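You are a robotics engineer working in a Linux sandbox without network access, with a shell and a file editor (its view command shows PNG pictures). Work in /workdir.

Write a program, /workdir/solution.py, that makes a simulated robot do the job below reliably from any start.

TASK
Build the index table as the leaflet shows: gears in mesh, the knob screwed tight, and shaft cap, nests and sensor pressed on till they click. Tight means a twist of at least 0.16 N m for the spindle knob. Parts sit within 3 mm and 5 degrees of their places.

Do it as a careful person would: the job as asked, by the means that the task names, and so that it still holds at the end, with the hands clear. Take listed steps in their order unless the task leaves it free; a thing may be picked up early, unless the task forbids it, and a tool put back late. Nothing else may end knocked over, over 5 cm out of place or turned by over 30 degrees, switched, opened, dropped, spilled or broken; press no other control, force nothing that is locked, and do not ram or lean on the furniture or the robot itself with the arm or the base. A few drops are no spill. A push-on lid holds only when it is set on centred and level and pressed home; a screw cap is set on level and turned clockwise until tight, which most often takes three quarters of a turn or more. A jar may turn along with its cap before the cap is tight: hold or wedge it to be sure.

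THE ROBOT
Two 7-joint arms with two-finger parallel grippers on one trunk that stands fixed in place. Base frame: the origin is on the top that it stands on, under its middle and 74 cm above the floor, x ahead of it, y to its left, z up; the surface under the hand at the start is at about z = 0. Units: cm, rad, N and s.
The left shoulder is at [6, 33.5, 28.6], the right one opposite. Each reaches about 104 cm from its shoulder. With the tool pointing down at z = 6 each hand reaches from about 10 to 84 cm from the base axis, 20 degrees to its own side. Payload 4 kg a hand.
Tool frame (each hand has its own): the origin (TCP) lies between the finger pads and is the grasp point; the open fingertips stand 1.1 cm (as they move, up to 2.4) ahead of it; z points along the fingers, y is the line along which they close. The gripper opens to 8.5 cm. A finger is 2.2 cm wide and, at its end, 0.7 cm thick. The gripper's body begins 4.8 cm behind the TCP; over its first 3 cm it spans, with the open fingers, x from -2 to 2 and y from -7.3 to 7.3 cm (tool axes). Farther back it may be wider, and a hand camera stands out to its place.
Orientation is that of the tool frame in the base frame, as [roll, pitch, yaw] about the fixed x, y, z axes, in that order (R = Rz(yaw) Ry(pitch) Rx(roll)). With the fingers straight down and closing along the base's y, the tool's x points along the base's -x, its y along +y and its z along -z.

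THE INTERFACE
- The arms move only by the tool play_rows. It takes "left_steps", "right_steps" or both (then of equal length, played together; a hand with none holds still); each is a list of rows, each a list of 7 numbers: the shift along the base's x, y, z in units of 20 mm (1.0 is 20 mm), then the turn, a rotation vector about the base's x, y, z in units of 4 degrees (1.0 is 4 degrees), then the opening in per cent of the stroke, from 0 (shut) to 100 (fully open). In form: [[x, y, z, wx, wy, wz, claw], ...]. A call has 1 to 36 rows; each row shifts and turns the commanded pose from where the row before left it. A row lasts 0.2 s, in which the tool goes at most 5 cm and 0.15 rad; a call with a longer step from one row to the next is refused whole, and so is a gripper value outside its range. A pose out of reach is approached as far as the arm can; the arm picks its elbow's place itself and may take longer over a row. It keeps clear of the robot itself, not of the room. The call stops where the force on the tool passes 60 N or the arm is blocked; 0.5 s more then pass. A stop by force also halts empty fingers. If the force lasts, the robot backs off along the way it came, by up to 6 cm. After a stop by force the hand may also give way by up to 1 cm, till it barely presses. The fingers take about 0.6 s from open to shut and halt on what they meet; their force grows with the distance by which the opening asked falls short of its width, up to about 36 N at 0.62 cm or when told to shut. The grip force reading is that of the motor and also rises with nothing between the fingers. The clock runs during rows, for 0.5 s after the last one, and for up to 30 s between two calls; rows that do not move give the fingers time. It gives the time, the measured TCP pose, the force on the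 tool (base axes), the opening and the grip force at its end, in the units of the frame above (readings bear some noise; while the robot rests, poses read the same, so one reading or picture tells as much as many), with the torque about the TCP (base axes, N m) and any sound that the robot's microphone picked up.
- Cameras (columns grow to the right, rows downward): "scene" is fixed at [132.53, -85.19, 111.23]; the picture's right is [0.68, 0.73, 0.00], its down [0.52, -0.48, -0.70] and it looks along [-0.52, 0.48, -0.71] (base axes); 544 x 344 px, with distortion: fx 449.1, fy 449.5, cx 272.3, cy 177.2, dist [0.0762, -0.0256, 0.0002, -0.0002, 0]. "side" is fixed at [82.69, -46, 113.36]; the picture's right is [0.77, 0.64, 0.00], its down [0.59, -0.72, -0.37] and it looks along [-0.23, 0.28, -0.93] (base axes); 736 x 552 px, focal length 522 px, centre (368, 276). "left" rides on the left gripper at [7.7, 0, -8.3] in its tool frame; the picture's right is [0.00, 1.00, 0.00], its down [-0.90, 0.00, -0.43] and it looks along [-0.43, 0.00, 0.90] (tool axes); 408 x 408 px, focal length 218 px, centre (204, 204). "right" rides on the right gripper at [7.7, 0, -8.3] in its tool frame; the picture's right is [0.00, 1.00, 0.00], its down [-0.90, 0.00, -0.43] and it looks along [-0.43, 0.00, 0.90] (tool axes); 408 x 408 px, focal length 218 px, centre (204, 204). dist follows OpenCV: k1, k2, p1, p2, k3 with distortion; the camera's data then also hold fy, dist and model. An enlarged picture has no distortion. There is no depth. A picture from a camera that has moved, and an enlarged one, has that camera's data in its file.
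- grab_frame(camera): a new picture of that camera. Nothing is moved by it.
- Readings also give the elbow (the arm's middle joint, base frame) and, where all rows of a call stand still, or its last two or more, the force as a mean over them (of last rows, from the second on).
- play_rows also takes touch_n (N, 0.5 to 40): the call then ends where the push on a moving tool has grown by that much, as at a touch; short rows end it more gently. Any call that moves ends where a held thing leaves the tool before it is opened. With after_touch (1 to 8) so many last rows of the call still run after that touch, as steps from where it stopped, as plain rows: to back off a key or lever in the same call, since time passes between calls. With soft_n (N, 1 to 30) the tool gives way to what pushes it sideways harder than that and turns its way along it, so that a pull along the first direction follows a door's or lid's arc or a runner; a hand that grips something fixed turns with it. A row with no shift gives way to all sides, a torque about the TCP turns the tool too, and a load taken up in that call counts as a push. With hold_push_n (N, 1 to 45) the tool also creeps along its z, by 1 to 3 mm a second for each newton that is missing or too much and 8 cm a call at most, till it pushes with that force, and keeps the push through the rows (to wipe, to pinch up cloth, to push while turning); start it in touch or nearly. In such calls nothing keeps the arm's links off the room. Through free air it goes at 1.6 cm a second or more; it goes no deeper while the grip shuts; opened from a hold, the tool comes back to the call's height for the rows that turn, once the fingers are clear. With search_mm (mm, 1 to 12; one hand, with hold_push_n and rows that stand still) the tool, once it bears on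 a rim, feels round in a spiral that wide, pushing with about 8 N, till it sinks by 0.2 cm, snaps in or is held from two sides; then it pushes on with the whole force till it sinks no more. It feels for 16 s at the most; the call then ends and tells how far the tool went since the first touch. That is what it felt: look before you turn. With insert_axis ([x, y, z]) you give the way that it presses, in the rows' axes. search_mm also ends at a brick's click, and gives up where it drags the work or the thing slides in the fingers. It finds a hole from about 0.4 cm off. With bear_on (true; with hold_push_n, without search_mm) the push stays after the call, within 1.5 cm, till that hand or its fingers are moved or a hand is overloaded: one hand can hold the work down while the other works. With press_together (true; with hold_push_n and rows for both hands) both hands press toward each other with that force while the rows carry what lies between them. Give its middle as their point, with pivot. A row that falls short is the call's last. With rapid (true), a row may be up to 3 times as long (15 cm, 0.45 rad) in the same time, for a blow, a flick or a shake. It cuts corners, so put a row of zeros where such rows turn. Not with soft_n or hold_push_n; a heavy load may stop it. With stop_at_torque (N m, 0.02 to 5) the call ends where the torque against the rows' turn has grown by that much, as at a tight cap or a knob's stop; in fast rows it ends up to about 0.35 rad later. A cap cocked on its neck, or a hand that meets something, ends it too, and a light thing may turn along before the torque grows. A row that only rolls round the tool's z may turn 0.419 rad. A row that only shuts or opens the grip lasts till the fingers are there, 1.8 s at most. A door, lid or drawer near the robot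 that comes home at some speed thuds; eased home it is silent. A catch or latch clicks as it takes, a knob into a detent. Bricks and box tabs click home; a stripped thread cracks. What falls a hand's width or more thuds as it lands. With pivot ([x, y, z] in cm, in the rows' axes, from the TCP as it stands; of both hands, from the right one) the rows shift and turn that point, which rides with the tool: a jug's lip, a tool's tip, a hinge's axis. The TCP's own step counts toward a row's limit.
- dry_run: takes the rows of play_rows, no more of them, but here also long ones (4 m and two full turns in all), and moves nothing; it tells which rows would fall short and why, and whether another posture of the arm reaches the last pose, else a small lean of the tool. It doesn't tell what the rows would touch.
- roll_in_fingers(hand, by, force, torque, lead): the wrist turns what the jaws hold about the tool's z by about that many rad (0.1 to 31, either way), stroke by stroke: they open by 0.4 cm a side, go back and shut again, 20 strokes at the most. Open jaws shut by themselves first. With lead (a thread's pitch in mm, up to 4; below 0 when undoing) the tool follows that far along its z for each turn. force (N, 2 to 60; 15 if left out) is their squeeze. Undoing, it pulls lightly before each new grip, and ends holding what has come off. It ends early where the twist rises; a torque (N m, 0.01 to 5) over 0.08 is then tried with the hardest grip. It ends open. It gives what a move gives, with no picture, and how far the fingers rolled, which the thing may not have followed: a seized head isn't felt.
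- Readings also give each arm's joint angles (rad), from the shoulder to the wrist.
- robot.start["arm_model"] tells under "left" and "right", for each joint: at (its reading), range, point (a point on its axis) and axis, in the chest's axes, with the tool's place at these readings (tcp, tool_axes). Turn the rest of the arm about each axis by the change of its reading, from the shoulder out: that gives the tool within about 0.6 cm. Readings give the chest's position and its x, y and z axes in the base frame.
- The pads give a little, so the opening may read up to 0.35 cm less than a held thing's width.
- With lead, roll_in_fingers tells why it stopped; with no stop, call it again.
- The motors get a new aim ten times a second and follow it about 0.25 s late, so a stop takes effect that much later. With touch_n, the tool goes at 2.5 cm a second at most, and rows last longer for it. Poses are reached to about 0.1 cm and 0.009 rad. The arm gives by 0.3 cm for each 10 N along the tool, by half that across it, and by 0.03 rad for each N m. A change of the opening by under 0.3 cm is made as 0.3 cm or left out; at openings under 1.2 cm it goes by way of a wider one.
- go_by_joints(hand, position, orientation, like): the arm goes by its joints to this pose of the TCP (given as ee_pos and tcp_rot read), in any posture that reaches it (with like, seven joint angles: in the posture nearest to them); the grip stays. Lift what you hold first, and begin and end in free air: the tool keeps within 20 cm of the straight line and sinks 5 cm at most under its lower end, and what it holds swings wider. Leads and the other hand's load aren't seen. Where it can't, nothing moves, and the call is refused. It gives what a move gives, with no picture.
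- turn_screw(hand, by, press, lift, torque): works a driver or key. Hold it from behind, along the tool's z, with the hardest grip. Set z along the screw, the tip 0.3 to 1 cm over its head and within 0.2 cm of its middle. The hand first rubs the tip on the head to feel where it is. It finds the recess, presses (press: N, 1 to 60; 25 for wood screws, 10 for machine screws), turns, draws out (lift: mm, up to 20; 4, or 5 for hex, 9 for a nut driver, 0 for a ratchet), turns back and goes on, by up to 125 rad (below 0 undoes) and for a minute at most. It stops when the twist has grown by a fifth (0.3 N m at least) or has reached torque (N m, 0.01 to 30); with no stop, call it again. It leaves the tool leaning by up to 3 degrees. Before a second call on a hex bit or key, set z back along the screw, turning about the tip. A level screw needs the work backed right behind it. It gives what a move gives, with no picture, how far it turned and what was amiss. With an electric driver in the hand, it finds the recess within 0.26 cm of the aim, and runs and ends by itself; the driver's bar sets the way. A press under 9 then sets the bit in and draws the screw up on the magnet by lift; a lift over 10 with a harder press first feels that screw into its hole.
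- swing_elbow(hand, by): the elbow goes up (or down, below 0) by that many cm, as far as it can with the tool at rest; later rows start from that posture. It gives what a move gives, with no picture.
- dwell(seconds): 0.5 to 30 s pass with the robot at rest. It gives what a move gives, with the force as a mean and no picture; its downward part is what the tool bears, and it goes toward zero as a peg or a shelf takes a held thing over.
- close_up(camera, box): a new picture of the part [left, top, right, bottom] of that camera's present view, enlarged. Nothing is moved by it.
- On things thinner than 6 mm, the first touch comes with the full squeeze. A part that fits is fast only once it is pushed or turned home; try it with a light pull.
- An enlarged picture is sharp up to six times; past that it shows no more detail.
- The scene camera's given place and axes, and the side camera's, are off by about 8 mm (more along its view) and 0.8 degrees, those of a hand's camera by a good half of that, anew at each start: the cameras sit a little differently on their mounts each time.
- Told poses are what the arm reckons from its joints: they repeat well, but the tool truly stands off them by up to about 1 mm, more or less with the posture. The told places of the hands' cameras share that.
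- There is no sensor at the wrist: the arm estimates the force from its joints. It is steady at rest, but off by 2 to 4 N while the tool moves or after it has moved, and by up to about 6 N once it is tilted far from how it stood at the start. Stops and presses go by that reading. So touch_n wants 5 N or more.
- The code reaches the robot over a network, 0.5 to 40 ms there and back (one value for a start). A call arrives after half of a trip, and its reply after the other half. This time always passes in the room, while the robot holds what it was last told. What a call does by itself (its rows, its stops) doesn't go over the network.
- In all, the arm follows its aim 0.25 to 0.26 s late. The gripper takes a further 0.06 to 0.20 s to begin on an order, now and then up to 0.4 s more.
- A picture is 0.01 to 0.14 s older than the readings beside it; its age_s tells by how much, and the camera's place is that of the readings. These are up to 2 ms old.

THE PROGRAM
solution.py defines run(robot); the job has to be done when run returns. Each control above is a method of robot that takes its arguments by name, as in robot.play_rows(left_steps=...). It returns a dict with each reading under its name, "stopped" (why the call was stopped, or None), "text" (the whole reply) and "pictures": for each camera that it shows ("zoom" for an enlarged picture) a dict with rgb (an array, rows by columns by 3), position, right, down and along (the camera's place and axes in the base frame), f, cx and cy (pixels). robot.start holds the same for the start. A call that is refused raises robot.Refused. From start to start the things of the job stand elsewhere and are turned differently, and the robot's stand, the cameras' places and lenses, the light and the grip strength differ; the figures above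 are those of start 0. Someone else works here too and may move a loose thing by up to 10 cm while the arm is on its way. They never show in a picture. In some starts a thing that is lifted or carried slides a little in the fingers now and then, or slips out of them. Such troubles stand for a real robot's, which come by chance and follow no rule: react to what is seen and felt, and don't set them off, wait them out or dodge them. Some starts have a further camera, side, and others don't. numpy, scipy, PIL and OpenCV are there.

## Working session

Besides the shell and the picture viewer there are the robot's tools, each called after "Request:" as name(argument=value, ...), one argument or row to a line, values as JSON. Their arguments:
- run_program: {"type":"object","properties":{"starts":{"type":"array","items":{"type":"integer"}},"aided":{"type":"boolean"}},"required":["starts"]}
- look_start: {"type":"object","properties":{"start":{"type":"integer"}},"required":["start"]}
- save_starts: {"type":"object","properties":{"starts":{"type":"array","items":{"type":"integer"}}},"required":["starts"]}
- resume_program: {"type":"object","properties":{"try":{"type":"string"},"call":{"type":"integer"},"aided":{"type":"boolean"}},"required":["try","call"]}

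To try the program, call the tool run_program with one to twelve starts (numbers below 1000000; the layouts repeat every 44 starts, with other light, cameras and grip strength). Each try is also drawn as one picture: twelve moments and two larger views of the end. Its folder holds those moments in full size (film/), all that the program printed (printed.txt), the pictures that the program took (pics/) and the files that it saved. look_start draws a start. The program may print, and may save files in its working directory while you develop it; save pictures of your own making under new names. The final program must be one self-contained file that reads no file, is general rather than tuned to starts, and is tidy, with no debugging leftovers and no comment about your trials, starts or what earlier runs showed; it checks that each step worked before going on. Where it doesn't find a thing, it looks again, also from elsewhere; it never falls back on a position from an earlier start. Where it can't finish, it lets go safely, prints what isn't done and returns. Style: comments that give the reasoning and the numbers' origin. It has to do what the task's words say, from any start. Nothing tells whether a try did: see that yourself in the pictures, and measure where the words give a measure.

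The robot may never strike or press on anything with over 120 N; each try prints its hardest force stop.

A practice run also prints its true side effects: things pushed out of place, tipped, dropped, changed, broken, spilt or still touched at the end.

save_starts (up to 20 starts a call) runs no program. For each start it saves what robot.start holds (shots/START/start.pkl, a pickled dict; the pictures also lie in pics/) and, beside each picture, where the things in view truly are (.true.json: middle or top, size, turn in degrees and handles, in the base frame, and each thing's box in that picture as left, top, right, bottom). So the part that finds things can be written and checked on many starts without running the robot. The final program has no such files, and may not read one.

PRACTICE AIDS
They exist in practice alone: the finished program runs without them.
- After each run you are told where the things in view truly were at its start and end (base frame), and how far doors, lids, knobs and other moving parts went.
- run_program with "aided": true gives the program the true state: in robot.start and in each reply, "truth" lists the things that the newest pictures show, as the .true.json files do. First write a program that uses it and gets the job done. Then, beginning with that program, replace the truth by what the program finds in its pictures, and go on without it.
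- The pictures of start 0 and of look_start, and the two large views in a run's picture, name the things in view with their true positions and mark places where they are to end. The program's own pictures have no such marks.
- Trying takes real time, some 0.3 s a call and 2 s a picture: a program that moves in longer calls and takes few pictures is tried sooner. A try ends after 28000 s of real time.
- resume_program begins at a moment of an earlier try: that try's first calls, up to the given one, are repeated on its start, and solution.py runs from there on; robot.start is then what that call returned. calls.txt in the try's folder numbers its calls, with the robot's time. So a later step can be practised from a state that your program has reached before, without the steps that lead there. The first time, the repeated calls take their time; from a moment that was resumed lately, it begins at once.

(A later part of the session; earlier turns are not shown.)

```bash
cd /workdir; cat src/10_head* src/20_vision*
```

```text
"""Builds the index table in the leaflet's order: bearing, large gear, small gear, shaft cap,
index disc, collar, spindle knob, four nests, position sensor.

The bolted base plate and the leaflet are found in the first pictures. Each hand camera is then
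calibrated on the plate, because its told place is some 5 mm off and the parts fit with 0.4 mm
of play. Parts are found and measured by fitting their known edges to enlarged pictures. A part
is set on with the fingers straight down; one that no arm can take so, or that has fallen over,
is first moved with the fingers leaning. A step counts as done once its part is seen in place
and, where there is one, its click was heard or its twist reached; else it is tried anew from
wherever the part now lies. Lengths are in cm, angles in rad, forces in N.
"""
import re
from dataclasses import dataclass, field
from functools import lru_cache, partial
from itertools import product

import cv2
import numpy as np
from scipy.optimize import least_squares
from scipy.sparse.csgraph import dijkstra
from scipy.spatial.transform import Rotation

UP = np.array([0.0, 0.0, 1.0])


class Trouble(Exception):
    """A step did not work out."""


class Refusal(Trouble):
    """The robot would not make a move."""


class Missing(Trouble):
    """A part is nowhere to be seen."""


class Cramped(Trouble):
    """No hand gets to a place with the room that it is to keep."""


def report(trouble):
    print(f"Note: {trouble}.")


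# ---------------------------------------------------------------- geometry

def spin(axis, angle):
    """Rotation matrices about a unit axis, for one angle or an array of them."""
    x, y, z = axis
    cross = np.array([[0.0, -z, y], [z, 0.0, -x], [-y, x, 0.0]])
    angle = np.asarray(angle, float)[..., None, None]
    return np.eye(3) + np.sin(angle) * cross + (1 - np.cos(angle)) * (cross @ cross)


def wrap(angle, period=2 * np.pi):
    return (angle + period / 2) % period - period / 2


def norm(vectors):
    return np.linalg.norm(vectors, axis=-1)


def grid(*axes):
    return np.stack(np.meshgrid(*axes, indexing="ij"), -1).reshape(-1, len(axes))


def span(half, step):
    return np.arange(-round(half / step), round(half / step) + 1) * step


@dataclass
class Pose:
    at: np.ndarray
    axes: np.ndarray = field(default_factory=lambda: np.eye(3))

    @staticmethod
    def flat(x, y, z=0.0, yaw=0.0):
        return Pose(np.array([x, y, z], float), spin(UP, yaw))

    def __call__(self, points):
        return np.asarray(points, float) @ self.axes.T + self.at

    def __mul__(self, other):
        return Pose(self(other.at), self.axes @ other.axes)

    def inverse(self):
        return Pose(-self.at @ self.axes, self.axes.T)

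    def moved(self, shift, turn=(0, 0, 0)):
        """Shifted, and turned about its own origin, both in the outer frame's axes."""
        return Pose(self.at + shift, Rotation.from_rotvec(turn).as_matrix() @ self.axes)

    def spun(self, angles):
        return [self * Pose.flat(0, 0, 0, angle) for angle in angles]

    @property
    def yaw(self):
        return np.arctan2(-self.axes[0, 1], self.axes[1, 1])

    @property
    def tilt(self):
        return np.arccos(np.clip(self.axes[2, 2], -1, 1))


def fingers_down(heading, lean=0.0):
    """Tool axes with the hand camera looking toward the heading. A lean above 0 swings the
    fingertips that way and the camera down; the fingers always close along a level line."""
    return spin(UP, heading) @ spin((0, 1, 0), -np.asarray(lean)) @ np.diag([-1.0, 1.0, -1.0])


def box(low, high):
    """A convex solid as rows of (outward normal, offset)."""
    return np.c_[np.vstack([np.eye(3), -np.eye(3)]), np.r_[high, -np.array(low, float)]]


def placed_solid(solid, pose):
    normals = solid[:, :3] @ pose.axes.T
    return np.c_[normals, solid[:, 3] + normals @ pose.at]


# ---------------------------------------------------------------- what the things look like
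# A wire is a set of samples on a thing's sharp edges: for each its point, its tangent and the
# direction from which it can be seen. All sizes were measured in calibrated close-ups.

def ring(radius, z, centre=(0, 0), outward=0.0, upward=1.0):
    angle = np.linspace(0, 2 * np.pi, int(np.clip(24 * radius, 16, 72)), endpoint=False)
    out = np.c_[np.cos(angle), np.sin(angle), 0 * angle]
    return np.stack([radius * out + [*centre, z], np.cross(UP, out), outward * out + upward * UP], 1)


def line(start, end, count, facing=UP):
    start, along = np.array(start, float), np.subtract(end, start)
    points = start + along * ((np.arange(count) + 1) / (count + 1))[:, None]
    return np.stack(np.broadcast_arrays(points, along / norm(along), np.array(facing, float)), 1)


def outline(corners, z, count):
    return np.vstack([line((*a, z), (*b, z), count) for a, b in zip(corners, np.roll(corners, -1, 0))])


def square(half, z):
    return outline(half * np.array([(1, 1), (-1, 1), (-1, -1), (1, -1)]), z, 8)


def flanks(radius, low, high, eye):
    """The outline of a cylinder round the z axis as seen from the eye."""
    middle, half = np.arctan2(eye[1], eye[0]), np.arccos(min(radius / norm(eye[:2]), 1))
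    feet = [spin(UP, middle + side * half)[:, 0] * radius for side in (1, -1)]
    return np.vstack([line(foot + low * UP, foot + high * UP, 10, eye * (1, 1, 0)) for foot in feet])


def placed_wire(wire, pose):
    moved = wire @ pose.axes.T
    moved[:, 0] += pose.at
    return moved


def tooth(flank, z, samples, facing=UP):
    """Both flanks of a tooth on the x axis; flank lists (radius, half width) from the root to the tip."""
    return np.vstack([line((r0, side * w0, z), (r1, side * w1, z), samples, facing)
                      for side in (1, -1) for (r0, w0), (r1, w1) in zip(flank, flank[1:])])


def repeated(count, *wires, first=0.0):
    """So many copies of the wires round the z axis."""
    return np.vstack([wire @ spin(UP, first + 2 * np.pi * k / count).T for k in range(count) for wire in wires])


LARGE_TEETH, SMALL_TEETH = 44, 14
PEGS = np.array([(5.3, 0.0), (0.0, 5.3), (-5.3, 0.0), (0.0, -5.3)])
SHAFT = (7.3, 0.0)      # in the plate's frame: origin under the spindle, x toward the short shaft
STUD = (-7.5, -6.0)
PLATE_TOP, SPINDLE_TOP, SHAFT_TOP, STUD_TOP = 3.0, 11.6, 6.05, 4.52
PLATE_CORNERS = np.array([(-9.25, -7.73), (12.23, -7.73), (12.23, 7.73), (-9.25, 7.73)])
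BENCH_LOW, BENCH_HIGH = np.array([-61.5, -33.5]), np.array([68.5, 46.5])
PLATE_MARKS = np.vstack([
    *(ring(0.34, 3.04, screw) for screw in [(-8.3, 6.8), (11.3, 6.8), (11.3, -6.8)]),
    ring(1.18, 3.76, SHAFT, -1, 0), ring(1.18, PLATE_TOP, SHAFT, 1, 0),
    ring(0.3, SHAFT_TOP, SHAFT), ring(0.5, STUD_TOP, STUD), ring(0.3, SPINDLE_TOP)])
PLATE_WIRE = np.vstack([outline(PLATE_CORNERS, PLATE_TOP, 20), PLATE_MARKS])
SPINDLE_WIRE = np.vstack([ring(0.3, SPINDLE_TOP), ring(0.595, 10.39, outward=1, upward=0.2)])
PLATE_SOLIDS = [box((-9.5, -8, -1), (12.5, 8, PLATE_TOP)), box((-11.7, -3.3, -1), (14.7, 3.3, 0.6)),
                box((5.4, 7, -1), (9.2, 14, 3.6))]      # body, feet, motor
PLATE_POSTS = [(0, 0, 0.6, SPINDLE_TOP), (*SHAFT, 0.4, SHAFT_TOP), (*SHAFT, 1.2, 3.8),
               (*STUD, 0.6, STUD_TOP), (*STUD, 1.2, 3.5)]       # x, y, radius, top
WALLS = [np.array([[1, 0, 0, BENCH_LOW[0] - 2]]), np.array([[0, -1, 0, -BENCH_HIGH[1] - 2]])]

# The leaflet is a board 42 wide that leans back by 19.3 over a height of 26.5.
LEAFLET_CORNERS = np.array([(-21, -9.65, 0), (21, -9.65, 0), (21, 9.0, 26.5), (-21, 9.0, 26.5)])
LEAFLET_FRONT = np.array([0, -26.5, 18.65]) / np.hypot(26.5, 18.65)
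LEAFLET_SOLID = np.vstack([box((-21, -9.65, -1), (21, 9.65, 26.5)),
                           [*LEAFLET_FRONT, LEAFLET_FRONT @ LEAFLET_CORNERS[0]]])
LEAFLET_WIRE = np.vstack([line(a, b, 30, LEAFLET_FRONT)
                          for a, b in zip(LEAFLET_CORNERS, np.roll(LEAFLET_CORNERS, -1, 0))])

# Colours as the (lowest, highest) log ratios red : green and blue : green, counted from the
# bench top's own; that takes out each camera's brightness and colour cast.
COLOURS = {"grey": ((0.14, -0.06), (0.40, 0.32)), "yellow": ((0.15, -2.5), (0.65, -0.13)),
           "red": ((0.55, -0.6), (3.0, 0.4)), "blue": ((-2.5, 0.36), (0.08, 1.3)),
           "teal": ((-2.5, 0.03), (-0.08, 0.30)), "bench": ((-0.1, -0.1), (0.1, 0.08)),
           "room": ((-0.9, -2.5), (0.12, -0.25))}


SURE = 0.6      # the share of a wire on edges from which a fit is believed
ON_SIDE, UPSIDE_DOWN = np.pi / 2, np.pi
# The ways a small part may lie, as (heading, tilt): on either end, or at any tilt, as it may lean on something.
WAYS = [(0.0, 0.0), (0.0, UPSIDE_DOWN), *product(np.arange(6) * np.pi / 3, ON_SIDE + span(1.4, 0.2))]


@dataclass(frozen=True, eq=False)
class Kind:
    name: str
    colour: str
    wire: np.ndarray
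    body: tuple             # stacked cylinders as (radius, top), from the foot up
    width: float            # where the fingers take it
    floor: float            # the fingertips stay above this height
    period: float = 0.0     # turn after which it looks the same; 0 for a round part
    count: int = 1
    hidden: tuple = ()      # the further edges that show once it has fallen over
    bright: float = 0.0     # up to this height its side mirrors the bench, and has no outline

    @property
    def radius(self):
        return self.body[0][0]

    @property
    def height(self):
        return self.body[-1][1]

    @property
    def wide(self):
        """A wide part doesn't fall over, but it may come to lean."""
        return self.radius > 3

    @property
    def reach(self):
        return np.hypot(self.radius, self.height / 2)

    def all_round(self, eye):
        """Its wire from any side."""
        sides = [] if self.wide else [flanks(self.width / 2, self.bright + 0.2, self.height - 0.2, eye)]
        return np.vstack([self.wire, *self.hidden, *sides])

    def lift(self, tilt):
        """The height of its middle over its lowest point."""
        return self.radius * abs(np.sin(tilt)) + self.height / 2 * abs(np.cos(tilt))

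    def resting(self, spot, yaw=0.0, tilt=0.0, roll=0.0):
        """The part with its middle over a spot of what it rests on, its top tilted toward the yaw,
        and rolled about its own axis."""
        axes = spin(UP, yaw) @ spin((0, 1, 0), tilt) @ spin(UP, roll)
        return Part(self, Pose(spot + self.lift(tilt) * UP - self.height / 2 * axes[:, 2], axes))


def peg_wire(eye):
    """A peg of the disc, in the frame of the nest that goes on it."""
    return np.vstack([ring(0.3, 0.73), flanks(0.39, 0.1, 0.6, eye)])


def underside(*radii):
    return np.vstack([ring(radius, 0.0, upward=-1) for radius in radii])


def hoop(radius, z):
    """An edge round a part's side."""
    return ring(radius, z, outward=1, upward=0)


BEARING = Kind("bearing", "grey", np.vstack([ring(r, 1.0) for r in (1.8, 1.44, 0.945, 0.72)]),
               ((1.8, 1.0),), 3.6, 0.0, hidden=(underside(1.8, 1.44, 0.945, 0.72), hoop(1.8, 0.0), hoop(1.8, 1.0)))
LARGE_GEAR = Kind("large gear", "grey", np.vstack([
    repeated(LARGE_TEETH, tooth([(5.2, 0.25), (5.5, 0.17), (5.75, 0.08)], 0.9, 1), first=np.pi / LARGE_TEETH),
    ring(1.7, 3.1, outward=0.6), square(1.0, 5.1), ring(0.65, 5.1)]),
    ((5.75, 0.9), (1.7, 3.1), (1.42, 5.1)), 3.4, 1.1, np.pi / 2)
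SMALL_FLANK = [(1.45, 0.176), (1.75, 0.17), (2.01, 0.065)]
SMALL_GEAR = Kind("small gear", "yellow", np.vstack([
    repeated(SMALL_TEETH, tooth(SMALL_FLANK, 1.4, 2)), ring(0.44, 1.4)]),
    ((2.0, 1.4),), 4.0, 0.0, 2 * np.pi / SMALL_TEETH, hidden=(underside(0.44), repeated(
        SMALL_TEETH, tooth(SMALL_FLANK, 0.0, 2, -UP), *(tooth(SMALL_FLANK[1:], z, 2, (1, 0, 0)) for z in (0.0, 1.4)),
        *(line((2.01, y, 0.0), (2.01, y, 1.4), 2, (1, 0, 0)) for y in (0.065, -0.065)))))
CAP = Kind("shaft cap", "blue", np.vstack([
    ring(0.75, 1.4), ring(0.9, 1.25, outward=1), ring(0.9, 0.0, outward=1, upward=-0.1)]),
    ((0.9, 1.4),), 1.8, 0.0, hidden=(underside(0.9, 0.5),))
PEG_TOPS = np.vstack([ring(0.3, 1.53, peg) for peg in PEGS])
DISC = Kind("index disc", "red", np.vstack([ring(7.5, 0.78), ring(2.06, 2.3), square(1.046, 2.3), PEG_TOPS]),
    ((7.5, 0.8), (2.06, 2.3)), 4.1, 0.8, np.pi / 2)
COLLAR = Kind("collar", "yellow", np.vstack([ring(1.6, 1.05), ring(0.72, 1.05), ring(0.64, 0.97, outward=-1)]),
              ((1.6, 1.05),), 3.2, 0.0, hidden=(underside(1.6, 0.72), hoop(1.6, 0.0), hoop(1.6, 1.05)))
KNOB = Kind("spindle knob", "grey", np.vstack([ring(1.4, 1.9), ring(1.59, 1.7, outward=1)]),
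            ((1.6, 1.9),), 3.2, 0.0, hidden=(underside(1.6, 0.6), hoop(1.6, 0.0), hoop(1.6, 1.3)))
NEST = Kind("nest", "grey", np.vstack([ring(2.0, 1.8), ring(1.68, 1.8), ring(0.43, 0.72, outward=-1)]),
            ((2.0, 1.8),), 4.0, 0.25, count=4, hidden=(underside(2.0, 0.43), hoop(2.0, 0.0), hoop(2.0, 1.8)))
SENSOR = Kind("position sensor", "teal", np.vstack([
    ring(0.75, 4.6), ring(0.9, 4.45, outward=1), ring(0.9, 3.35, outward=1, upward=-0.1),
    ring(1.0, 1.0, outward=1, upward=0), ring(1.0, 0.0, outward=1, upward=-0.1)]),
    ((1.0, 4.6),), 1.8, 2.0, hidden=(underside(1.0, 0.6),), bright=3.2)
# What of the wide parts looks the same at any turn; blurred, the teeth make a ring.
RIMS = {LARGE_GEAR: np.vstack([ring(5.4, 0.9), ring(1.7, 3.1, outward=0.6), ring(0.65, 5.1)]),
        DISC: np.vstack([ring(7.5, 0.78), ring(2.06, 2.3)])}
KINDS = [BEARING, LARGE_GEAR, SMALL_GEAR, CAP, DISC, COLLAR, KNOB, NEST, SENSOR]


@dataclass(eq=False)
class Part:
    kind: Kind
    pose: Pose

    @property
    def middle(self):
        return self.pose(self.kind.height / 2 * UP)

    @property
    def flat(self):
        """Whether it lies on one of its ends, with its rim off level by less than 0.2."""
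        return np.sin(self.pose.tilt) * max(self.kind.radius, 2) < 0.2

    @property
    def yaw(self):
        return self.pose.yaw if self.flat else np.arctan2(self.pose.axes[1, 2], self.pose.axes[0, 2])

    @property
    def tilt(self):
        return UPSIDE_DOWN * round(self.pose.tilt / UPSIDE_DOWN) if self.flat else self.pose.tilt

    @property
    def roll(self):
        return 0.0 if self.flat else np.arctan2(self.pose.axes[2, 1], -self.pose.axes[2, 0])

    @property
    def frame(self):
        """Its pose without the roll: y is level."""
        return self.pose * Pose.flat(0, 0, 0, -self.roll)

    @property
    def spot(self):
        """The point under its middle of what it rests on."""
        return self.middle - self.kind.lift(self.tilt) * UP

    @property
    def wire(self):
        return self.kind.all_round if self.tilt else self.kind.wire

    def flipped(self):
        """Turned end for end."""
        return self.kind.resting(self.spot, self.yaw + np.pi, UPSIDE_DOWN - self.tilt)

    def settled(self):
        """As it comes to rest when it is let go on the bench."""
        return self.kind.resting(self.spot * (1, 1, 0), self.yaw, ON_SIDE * round(self.tilt / ON_SIDE), self.roll)

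    def face(self):
        """Points on its upper side that have the colour of its kind."""
< truncated lines 355-532 >
... guesses, half, step, axes=np.eye(3)[:2]):
        """The best pose on rasters round the guesses, shifted along two axes."""
        return self.scan(wire, guesses, grid(*(span(each, step) for each in np.broadcast_to(half, 2))) @ axes, step)

    def scan(self, wire, guesses, shifts, step):
        """Of the guesses with any of the shifts, which lie a step apart, the pose whose samples
        meet the most contrast across their edges and not along them."""
        sigma = max(0.6 * step * self.scale(guesses[0].at), 0.6)
        blurred = cv2.GaussianBlur(self.smooth, (0, 0), sigma)
        gx, gy = (cv2.Sobel(blurred, -1, *order) * np.hypot(sigma, 1) / 8 for order in ((1, 0), (0, 1)))
        # Doubled angles make an edge's two polarities alike; 3 grey levels is a faint edge.
        power = (gx ** 2 + gy ** 2).sum(-1)
        weight = 1 / (power + 3 * np.sqrt(power) + 1)
        cos2, sin2 = (gx ** 2 - gy ** 2).sum(-1) * weight, (2 * gx * gy).sum(-1) * weight
        field_ = np.pad(cos2 + 1j * sin2, 1)
        best = (-np.inf, guesses[0])
        for guess in guesses:
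            placed = self.place(wire, guess)
            placed = placed[self.shown(placed)]
            if len(placed) < 8:
                continue
            normal = self.across(placed)[2] @ (1, -1j)
            pixels = np.clip(self.pixel(placed[:, 0] + shifts[:, None]), -1, self.size).round().astype(int) + 1
            score = (field_[pixels[..., 1], pixels[..., 0]] * normal ** 2).real.mean(1)
            if score.max() > best[0]:
                best = (score.max(), guess.moved(shifts[score.argmax()]))
        return best[1]

    def refine(self, wire, pose, spread, frame=np.eye(3)):
        """A pose fitted to the edges. spread is how far it may be off: a shift, then a turn, in
        the frame's axes. A robust loss drops samples that caught a shadow or a glint."""
        spread, values = np.array(spread, float), np.zeros(6)

        def moved(trial):
            return pose.moved(frame @ trial[:3], frame @ trial[3:])

        for reach in (5, 3, 2):
            placed = self.place(wire, moved(values))
            pixels, normal, found = self.edges(placed, reach)
            use = found & self.shown(placed)
            points = moved(values).inverse()(placed[use, 0])

            def misfit(trial):
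                errors = ((self.pixel(moved(trial)(points)) - pixels[use]) * normal[use]).sum(1) * 4 / reach
                return np.r_[np.sign(errors) * np.sqrt(np.log1p(errors ** 2)), trial / spread]

            values = least_squares(misfit, values, x_scale=spread, max_nfev=12).x
        return moved(values)


def in_sight(eye, points, balls, solids):
    """Whether the lines from the eye to the points miss all balls (x, y, z, radius) and solids."""
    rays = points - eye
    length = norm(rays)
    rays = (rays / length[:, None]).astype(np.float32)
    centres = (balls[:, :3] - eye).astype(np.float32)
    outside = (centres ** 2).sum(1) - balls[:, 3] ** 2
    ahead = rays @ centres[outside > 0].T
    free = ~((ahead > np.sqrt(outside[outside > 0])) & (ahead < length[:, None] + balls[outside > 0, 3])).any(1)
    for solid in solids:
        rate = rays @ solid[:, :3].T
        meets = (solid[:, 3] - solid[:, :3] @ eye) / np.where(np.abs(rate) < 1e-9, 1e-9, rate)
        enters, leaves = np.where(rate < 0, meets, 0).max(1), np.where(rate >= 0, meets, np.inf).min(1)
        free &= ~((enters < leaves) & (enters < length - 0.3))
    return free


def match_upright(view, kind, guess, half):
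    """An upright part's pose on the level of the guess and within half of it."""
    pose, turns = guess, (0.0,)
    if kind is SMALL_GEAR:
        turns = np.arange(6) * kind.period / 6
    if kind is LARGE_GEAR:      # its teeth first, then the tooth that the square points at
        pitch = 2 * np.pi / LARGE_TEETH
        pose = view.search(RIMS[kind], [pose], half, 0.25)
        pose = view.search(kind.wire, pose.spun(np.arange(6) * pitch / 6), min(half, 0.7), 0.1)
        pose = view.search(square(1.0, 5.1), pose.spun(np.arange(LARGE_TEETH // 4) * pitch), 0.2, 0.1)
        half, turns = 0.2, span(pitch / 6, pitch / 6)
    if kind is DISC:            # its rim first, then the turn of the pegs and the square
        pose = view.search(RIMS[kind], [pose], half, 0.2)
        half, turns = 0.3, np.arange(60) * kind.period / 60
    pose = view.search(kind.wire, pose.spun(turns), half, 0.1)
    return view.refine(kind.wire, pose, (0.3, 0.3, FIXED, FIXED, FIXED, 0.1 if kind.period else FIXED))


def match_fallen(view, kind, guess, half):
    """A small fallen part's pose on the level of the guess and within half of it. Unless the guess
    lies flat, its heading may be off by 0.5 and its tilt by 0.1."""
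    part = Part(kind, guess)
    level, free = part.spot[2], not part.flat
    for half, step, turn, roll in ((half, 0.15, 0.5, kind.period / 3), (0.2, 0.05, 0.1, kind.period / 9)):
        turns = product(part.yaw + span(turn * free, turn / 4), [part.tilt], part.roll + np.unique((-roll, 0, roll)))
        poses = [kind.resting(part.spot, *angles).pose for angles in turns]
        part = Part(kind, view.search(kind.all_round, poses, half, step))
    for tip in (0.03, 0.0):     # a change of tilt takes it off its level, so it is put back and fitted again
        spread = np.maximum((0.1, 0.1, 0, 0.05 * free, tip * free, 0.05), FIXED)
        part = Part(kind, view.refine(kind.all_round, part.pose, spread, spin(UP, part.yaw)))
        part = kind.resting(np.r_[part.spot[:2], level], part.yaw, part.tilt, part.roll)
    return part.pose


def match_leaning(view, kind, guess, half):
    """The pose of a wide part that leans or lies on something, within half of the guess as the
    camera sees it. Its rims tell its tilt and, by their size, its distance; then its turn is found."""
    pose = Pose(guess.at)
    sight = (pose.at - view.pose.at) / norm(pose.at - view.pose.at)
    for half, step, tip in ((half, 0.35, 0.45), (0.45, 0.15, 0.12), (0.2, 0.1, 0.04)):
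        poses = [pose.moved(0 * UP, turn) for turn in grid(span(tip, tip / 3), span(tip, tip / 3), [0.0])]
        shifts = grid(span(half, step), span(half, step), span(8 * step, 4 * step))
        pose = view.scan(RIMS[kind], poses, shifts @ np.vstack([view.pose.axes.T[:2], sight]), step)
    return view.refine(kind.wire, match_upright(view, kind, pose, 0.25), (0.3, 0.3, 0.5, 0.05, 0.05, 0.05))


def likeness(view, part):
    """How well a part fits the picture: 0 if its colour is wrong."""
    coloured = view.sample(view.coloured(part.kind.colour), part.face()).mean() > 0.4
    return coloured * view.support(part.wire, part.pose)


def match_part(view, guess, half):
    """A part like the guess as the picture shows it, and how well it fits."""
    match = match_upright if not guess.tilt else match_leaning if guess.kind.wide else match_fallen
    part = Part(guess.kind, match(view, guess.kind, guess.pose, half))
    return part, likeness(view, part)


def edge_count(view, part):
    """Of all that shows of a part, the samples that lie on an edge less those that don't."""
    wire = part.kind.all_round
    return view.shown(view.place(wire, part.pose)).sum() * (2 * view.support(wire, part.pose) - 1)


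def convincing(view, part):
    """Seen edge on, a grey part is a mere oblong, and corners of the robot, the leaflet or the machine
    fit that with a count of up to 50. So it has to do better, or have bench or shadow all round it."""
    if part.flat or part.kind.colour != "grey" or edge_count(view, part) > 60:
        return True
    halo = Pose(part.middle, view.pose.axes)(ring(part.kind.reach + 0.3, 0)[:, 0])
    bare = view.coloured("bench") | (view.smooth.max(-1) < DARK)
    return (view.sample(bare, halo) & view.sees(halo)).mean() > 0.7


def match_best(view, guesses, half):
    """Of several ways for a part to lie, the one that explains the most edges, and how well it fits.
    The first guess and those with the top up start 10 ahead, as some parts have both ends alike."""
    matches = [match_part(view, guess, half) for guess in guesses]
    counts = [edge_count(view, part) + 10 * (k == 0) + 10 * (part.tilt < 1) if fit else -np.inf
              for k, (part, fit) in enumerate(matches)]
    return matches[np.argmax(counts)]


def match_again(view, part):
    """A known part in a nearer picture; None if it isn't there. A glint may wash out its colour.
    One that has fallen over may have settled at another tilt, or have been seen the wrong way round."""
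    if not part.tilt:
        pose = match_upright(view, part.kind, part.pose, 0.8)
        return Part(part.kind, pose) if view.support(part.wire, pose) > SURE - 0.05 else None
    guesses = [part]
    if not part.kind.wide:
        guesses += [part.kind.resting(part.spot, part.yaw, part.tilt + over) for over in (0.2, -0.2) if not part.flat]
        guesses += [guess.flipped() for guess in guesses]
    seen, fit = match_best(view, guesses, 0.8)
    return seen if fit > SURE - 0.15 else None


def match_seated(view, guess):
    """A part on its post, where it may be caught up to 2.2 too high, and how well it fits."""
    kind = guess.kind
    poses = guess.pose.spun(span(min(kind.period / 2, 0.23), 0.1 / kind.radius))
    pose = view.scan(kind.wire, poses, grid(span(0.1, 0.1), span(0.1, 0.1), np.arange(-0.3, 2.3, 0.1)), 0.07)
    pose = view.refine(kind.wire, pose, (0.05, 0.05, 0.2, FIXED, FIXED, 0.05 if kind.period else FIXED))
    return Part(kind, pose), likeness(view, Part(kind, pose))


def match_table(view, plate, filled):
    """The table's turn from the plate's axes, and how well that fits. The large gear tells it or,
    once the disc hides that, the pegs and the nests on them."""
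    if DISC_SEAT in filled:
        nests = [placed_wire(NEST.wire, seat.home) for seat in filled if seat.kind is NEST]
        wire = np.vstack([placed_wire(PEG_TOPS, DISC_SEAT.home), *nests])
        pose = view.search(wire, plate.spun(span(np.pi, 0.015)), 0.1, 0.1)
        pose = view.refine(wire, pose, (0.05, 0.05, 0.1, FIXED, FIXED, 0.05))
    else:
        wire, pose = LARGE_GEAR.wire, match_upright(view, LARGE_GEAR, plate * GEAR_SEAT.home, 0.1)
    return wrap(pose.yaw - plate.yaw), view.support(wire, pose)


def match_held(view, tool, held):
    """A held part's pose in the tool's frame, and how well it fits. Between the pads it can slide
    by about 1, tip, and roll a little. A slide along the line of sight only changes its size in
    the picture, so several distances are tried; the nearer a fit is to the known hold, the likelier."""
    kind, expected, sideways = held.kind, tool * held.pose, tool.axes[:, 1]
    sight = tool(held.middle) - view.pose.at
    plane = np.array([sight, np.cross(sight, sideways)]) / norm(sight)

    def search(pose, half, step, tip):
        tipped = [pose.moved(0 * UP, angle * sideways) for angle in span(tip, min(2 * step / kind.reach, tip / 2))]
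        rolls = span(0.3 / kind.reach * bool(kind.period), step / kind.reach)
        return view.search(kind.wire, [each for guess in tipped for each in guess.spun(rolls)], half, step, plane)

    coarse = max(0.025 * kind.reach, 0.07)
    starts = [search(expected.moved(farther * plane[0]), (0, 1.2), coarse, 0.35) for farther in span(1.2, 0.4)]
    spread = (0.2, 0.05, 0.1, 0.005, 0.05, 0.1 if kind.period else FIXED)
    fits = [view.refine(kind.wire, search(start, (0.15, 0.15), 0.4 * coarse, 0.04), spread, tool.axes)
            for start in [expected] + starts]
    pose = max(fits, key=lambda pose: view.support(kind.wire, pose) - 0.15 * np.tanh(3 * norm(pose.at - expected.at)))
    return tool.inverse() * pose, view.support(kind.wire, pose)


def match_plate(view, guess):
    """The plate's pose in a hand camera's picture. The camera may be 1 nearer or farther than
    told, and a wire of the wrong size catches on the chamfers, so several distances are tried."""
    rough, fits = view.search(PLATE_WIRE, guess.spun(span(0.09, 0.015)), 3.5, 0.35), []
    for farther in span(1.0, 0.5):
        pose = view.search(PLATE_WIRE, rough.moved(farther * view.pose.axes[:, 2]).spun(span(0.03, 0.006)), 0.8, 0.1)
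        fits.append(view.refine(PLATE_WIRE, pose, (0.5, 0.5, 0.5, 0.02, 0.02, 0.03)))
    return max(fits, key=partial(view.support, PLATE_WIRE))


def find_plate(views):
    """The plate's pose, to about 2 cm, from wide pictures: a grey rectangle with bench top round
    it, bolted at a known place on a bench of known outline, which also tells front from back."""
    cells = span(160, 1.0)
    bench_evidence = plate_evidence = 0
    for view in views:
        floor = np.c_[grid(cells, cells), np.zeros(len(cells) ** 2)]
        bench, clear = view.coloured("bench").astype(np.float32), view.open_pixels(0)
        bench_evidence = bench_evidence + view.sample(clear * (bench - view.coloured("room")), floor)
        plate_evidence = plate_evidence + view.sample(clear * (view.coloured("grey") - bench), floor + PLATE_TOP * UP)
    maps = [np.clip(e, -1.5, 1.5).reshape(len(cells), -1).astype(np.float32)
            for e in (bench_evidence, plate_evidence)]
    offsets = grid(span(90, 1.0), span(90, 1.0))
    best = (-np.inf, None)
    for yaw in np.radians(np.arange(0, 360, 2.0)):
        local, score = offsets @ spin(UP, yaw)[:2, :2], 0
        for evidence, low, high, band in ((maps[0], BENCH_LOW, BENCH_HIGH, 6), (maps[1], *PLATE_CORNERS[::2], 4)):
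            depth = np.minimum(local - low, high - local).min(1)
            pattern = (np.sign(depth) * (np.abs(depth) < band)).reshape(181, 181).astype(np.float32)
            score = score + cv2.matchTemplate(evidence, pattern / np.abs(pattern).sum(), cv2.TM_CCORR)
        if score.max() > best[0]:
            x, y = np.unravel_index(score.argmax(), score.shape)
            best = (score.max(), Pose.flat(cells[x + 90], cells[y + 90], 0, yaw))
    return best[1], best[0]


def find_leaflet(views, plate):
    """The leaflet's pose, on the half of the bench behind the plate: a board without any green,
    with the green of the bench or the wall all round its edge."""
    centre = LEAFLET_CORNERS.mean(0)
    edge = LEAFLET_WIRE[::3, 0]
    outward = np.cross(LEAFLET_WIRE[::3, 1], LEAFLET_FRONT)
    points = np.vstack([edge - 1.2 * outward, (edge + centre) / 2, edge + 1.2 * outward])
    signs = np.repeat([1, 0.5, -1], len(edge))
    paper = [view.open_pixels(0) * np.where(view.coloured("bench") | view.coloured("room"), -1, 1) for view in views]
    shifts = np.c_[grid(span(45, 1.0), np.arange(15, 42, 1.0)), np.zeros(91 * 27)]
    best = (-np.inf, None)
    for yaw in span(0.6, 0.04):
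        spots = plate(points @ spin(UP, yaw).T + shifts[:, None])
        score = sum(view.sample(image, spots) @ signs for view, image in zip(views, paper)) / np.abs(signs).sum()
        if score.max() > best[0]:
            best = (score.max(), plate * Pose.flat(*shifts[score.argmax()], yaw))
    return best[1], best[0]
```

```bash
cd /workdir; sed -n 350,396p src/10_head.py; sed -n 1,140p src/20_vision.py
```

```text
        """As it comes to rest when it is let go on the bench."""
        return self.kind.resting(self.spot * (1, 1, 0), self.yaw, ON_SIDE * round(self.tilt / ON_SIDE), self.roll)

    def face(self):
        """Points on its upper side that have the colour of its kind."""
        radius, top = self.kind.body[0]
        if np.sin(self.tilt) < 0.6:
            return self.pose(ring(0.65 * radius, top * (self.tilt < ON_SIDE))[:, 0])
        return self.frame(line((-0.8 * radius, 0, 0.75 * top), (-0.8 * radius, 0, 0.95 * top), 8)[:, 0])

    def posts(self):
        """Upright cylinders (x, y, radius, top) that enclose it."""
        if self.tilt:
            return [(*self.middle[:2], self.kind.reach, 2 * self.middle[2] - self.spot[2])]
        return [(*self.pose.at[:2], radius, self.pose.at[2] + top) for radius, top in self.kind.body]

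    def balls(self):
        """Balls (x, y, z, radius) that enclose it; a wide part gets rings of small ones."""
        if not self.kind.wide:
            return np.array([[*self.middle, self.kind.reach]])
        rims = np.vstack([ring(self.kind.radius - 1, 0.5)[::4, 0], ring(self.kind.radius - 3.2, 0.5)[::8, 0]])
        return np.vstack([np.c_[self.pose(rims), np.full(len(rims), 1.4)], [*self.middle, 3.0]])


@dataclass(eq=False)
class Seat:
    """Where a part belongs, in the plate's frame, and the top of the post that it goes on."""
    kind: Kind
    home: Pose      # with the table square to the plate
    post_top: float

    def pose(self, turn):
        """With the table turned."""
        if self.kind is SMALL_GEAR:
            return self.home * Pose.flat(0, 0, 0, -turn * LARGE_TEETH / SMALL_TEETH)
        return Pose.flat(0, 0, 0, turn * (self.kind in (LARGE_GEAR, DISC, NEST))) * self.home


# The leaflet's steps; each height is that of the shoulder or the part that it rests on.
GEAR_SEAT = Seat(LARGE_GEAR, Pose.flat(0, 0, 4.0), SPINDLE_TOP)
DISC_SEAT = Seat(DISC, Pose.flat(0, 0, 7.1), SPINDLE_TOP)
NEST_SEATS = [Seat(NEST, Pose.flat(*peg, 7.9), 8.65) for peg in PEGS]
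SEATS = [Seat(BEARING, Pose.flat(0, 0, PLATE_TOP), SPINDLE_TOP), GEAR_SEAT,
         Seat(SMALL_GEAR, Pose.flat(*SHAFT, 3.8), SHAFT_TOP), Seat(CAP, Pose.flat(*SHAFT, 5.3), SHAFT_TOP), DISC_SEAT,
         Seat(COLLAR, Pose.flat(0, 0, 9.4), SPINDLE_TOP), Seat(KNOB, Pose.flat(0, 0, 10.45), SPINDLE_TOP),
         *NEST_SEATS, Seat(SENSOR, Pose.flat(*STUD, 3.5), STUD_TOP)]

# ---------------------------------------------------------------- pictures

FIXED = 1e-4    # the spread of a parameter that is known
DARK = 14       # under this grey level the grain drowns most edges


class View:
    """A picture with its camera. mount corrects the camera's told place: a shift and a rotation
    vector in the camera's own axes. balls and solids are what may stand in the line of sight."""

    def __init__(self, picture, mount=np.zeros(6), balls=np.zeros((0, 4)), solids=(), bench_tint=None):
        self.rgb, self.balls, self.solids = np.asarray(picture["rgb"]), balls, list(solids)
        u, _, vt = np.linalg.svd(np.array([picture["right"], picture["down"], picture["along"]]).T)
        self.told = Pose(np.array(picture["position"], float), u @ vt)
        self.focal = np.array([picture["f"], picture.get("fy", picture["f"])])
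        self.centre = np.array([picture["cx"], picture["cy"]]) - 0.5     # pixel centres are whole numbers
        self.radial = picture.get("dist", (0.0, 0.0))[:2]
        self.size = np.array(self.rgb.shape[1::-1])
        self.smooth = cv2.GaussianBlur(self.rgb.astype(np.float32), (0, 0), 0.9)
        self.mount(mount)
        # The offset of 6 grey levels keeps the grain of dark pixels from passing for colour.
        logs = np.log(cv2.GaussianBlur(self.smooth, (0, 0), 0.6) + 6)
        tint = logs[..., ::2] - logs[..., 1:2]
        if bench_tint is None:
            # The bench top is the picture's main pale green: (-0.25, -0.16), give or take 0.15 of cast.
            lit = tint[logs[..., 1] > np.log(40)][::5]
            trials = grid(span(0.3, 0.02), span(0.3, 0.02)) + (-0.25, -0.16)
            counts = np.array([(norm(lit[::9] - trial) < 0.04).sum() for trial in trials])
            bench_tint = trials[np.argmax((counts + 1) * np.exp(-(norm(trials - trials.mean(0)) / 0.2) ** 2))]
        self.bench_tint, self.tint = bench_tint, tint - bench_tint

    def balance(self, bench_pixels):
        offset = np.median(self.tint[bench_pixels], 0)
        self.bench_tint, self.tint = self.bench_tint + offset, self.tint - offset

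    def mount(self, mount):
        self.pose = self.told * Pose(mount[:3], Rotation.from_rotvec(mount[3:]).as_matrix())

    def _bulge(self, plane):
        r2 = np.minimum((plane ** 2).sum(-1, keepdims=True), 1.5)
        return 1 + self.radial[0] * r2 + self.radial[1] * r2 ** 2

    def pixel(self, points):
        local = (points - self.pose.at) @ self.pose.axes
        plane = local[..., :2] / np.maximum(local[..., 2:], 1e-3)
        return (plane * self._bulge(plane) if any(self.radial) else plane) * self.focal + self.centre

    def ray(self, pixels):
        plane = bent = (pixels - self.centre) / self.focal
        for _ in range(4 * any(self.radial)):
            plane = bent / self._bulge(plane)
        rays = np.concatenate([plane, np.ones_like(plane[..., :1])], -1) @ self.pose.axes.T
        return rays / norm(rays)[..., None]

    def ground(self, pixels, z):
        rays = self.ray(pixels)
        return self.pose.at + rays * (z - self.pose.at[2]) / np.minimum(rays[..., 2:], -1e-3)

    def scale(self, point):
        """Pixels to the cm at a point."""
        return self.focal[0] / max((point - self.pose.at) @ self.pose.axes[:, 2], 1.0)

    def inside(self, pixels, border=0):
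        return ((pixels >= border) & (pixels <= self.size - 1 - border)).all(-1)

    def sees(self, points):
        return self.inside(self.pixel(points), 3) & in_sight(self.pose.at, points, self.balls, self.solids)

    def coloured(self, colour):
        low, high = COLOURS[colour]
        return ((self.tint > low) & (self.tint < high)).all(-1)

    def sample(self, image, points):
        """The image's values at the points' pixels, 0 outside the picture."""
        pixels = np.clip(self.pixel(points), -1, self.size).round().astype(int) + 1
        return np.pad(image, 1)[pixels[..., 1], pixels[..., 0]]

    def open_pixels(self, z, balls=None, solids=None):
        """The pixels whose sight reaches down to the height z; worked out on a coarser raster."""
        columns, rows = (np.linspace(1, n - 2, n // 3) for n in self.size)
        points = self.ground(grid(rows, columns)[:, ::-1], z)
        free = in_sight(self.pose.at, points, self.balls if balls is None else balls, solids or self.solids)
        free = free.reshape(len(rows), -1)
        return cv2.resize(free.astype(np.uint8), tuple(map(int, self.size))) > 0

    def place(self, wire, pose):
        """A wire at a pose. One with flanks is given as a function of the eye's place."""
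        return placed_wire(wire(pose.inverse()(self.pose.at)) if callable(wire) else wire, pose)

    def shown(self, wire):
        """Which samples of a placed wire face this camera, unhidden. Those at a grazing angle are
        left out: they crowd on one line, and would fit any straight edge."""
        rays = self.pose.at - wire[:, 0]
        return ((wire[:, 2] * rays).sum(1) > 0.1 * norm(rays)) & self.sees(wire[:, 0])

    def across(self, wire):
        """The samples' pixels, and the picture's unit vectors along and across their edges."""
        pixels = self.pixel(wire[:, 0])
        along = self.pixel(wire[:, 0] + 0.01 * wire[:, 1]) - pixels
        along /= norm(along)[:, None] + 1e-9
        return pixels, along, along[:, ::-1] * (1, -1)

    def edges(self, wire, reach):
        """For each sample the nearby edge across it, within reach pixels: its pixel, its normal
        and whether there is one. Colour edges count as much as those of brightness."""
        pixels, along, normal = self.across(wire)
        steps = span(reach + 1, 0.5)
        profile = 0
        for side in (-1.5, 0, 1.5):
            spots = (pixels + side * along)[:, None] + steps[:, None] * normal[:, None]
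            spots = np.clip(spots, -9, 9999).astype(np.float32)
            profile = profile + cv2.remap(self.smooth, spots[..., 0], spots[..., 1], cv2.INTER_CUBIC) / 3
        slope = norm(profile[:, 2:] - profile[:, :-2])
        middle, steps = slope[:, 1:-1], steps[2:-2]
        peaks = (middle >= slope[:, 2:]) & (middle > slope[:, :-2]) & (middle > 2.5)    # above the grain
        worth = peaks * np.sqrt(middle) * np.exp(-0.7 * (steps / reach) ** 2)
        best, each = worth.argmax(1), np.arange(len(wire))
        before, peak, after = (slope[each, best + k] for k in range(3))
        offset = steps[best] + 0.25 * (before - after) / np.minimum(before - 2 * peak + after, -1e-6)
        found = (worth.max(1) > 0) & self.inside(pixels, reach + 2)
        return pixels + np.where(found, offset, 0)[:, None] * normal, normal, found

    def support(self, wire, pose):
        """The share of a wire's visible samples that lie on an edge: grain alone gives about 0.2,
        a true fit over 0.7. Where both sides of a sample are black, a missing edge tells little."""
        wire = self.place(wire, pose)
        wire = wire[self.shown(wire)]
        if len(wire) < 8:
            return 0.0
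        pixels, normal, found = self.edges(wire, 4)
        hits = found & (norm(pixels - self.pixel(wire[:, 0])) < 1.0)
        sides = (self.pixel(wire[:, 0]) + np.multiply.outer((-4, 4), normal)).astype(np.float32)
        lit = cv2.remap(self.smooth, sides[..., 0], sides[..., 1], cv2.INTER_LINEAR).max((0, 2)) > DARK
        return hits.sum() / np.where(hits | lit, 1, 0.3).sum()

    def search(self, wire, guesses, half, step, axes=np.eye(3)[:2]):
        """The best pose on rasters round the guesses, shifted along two axes."""
        return self.scan(wire, guesses, grid(*(span(each, step) for each in np.broadcast_to(half, 2))) @ axes, step)

    def scan(self, wire, guesses, shifts, step):
```

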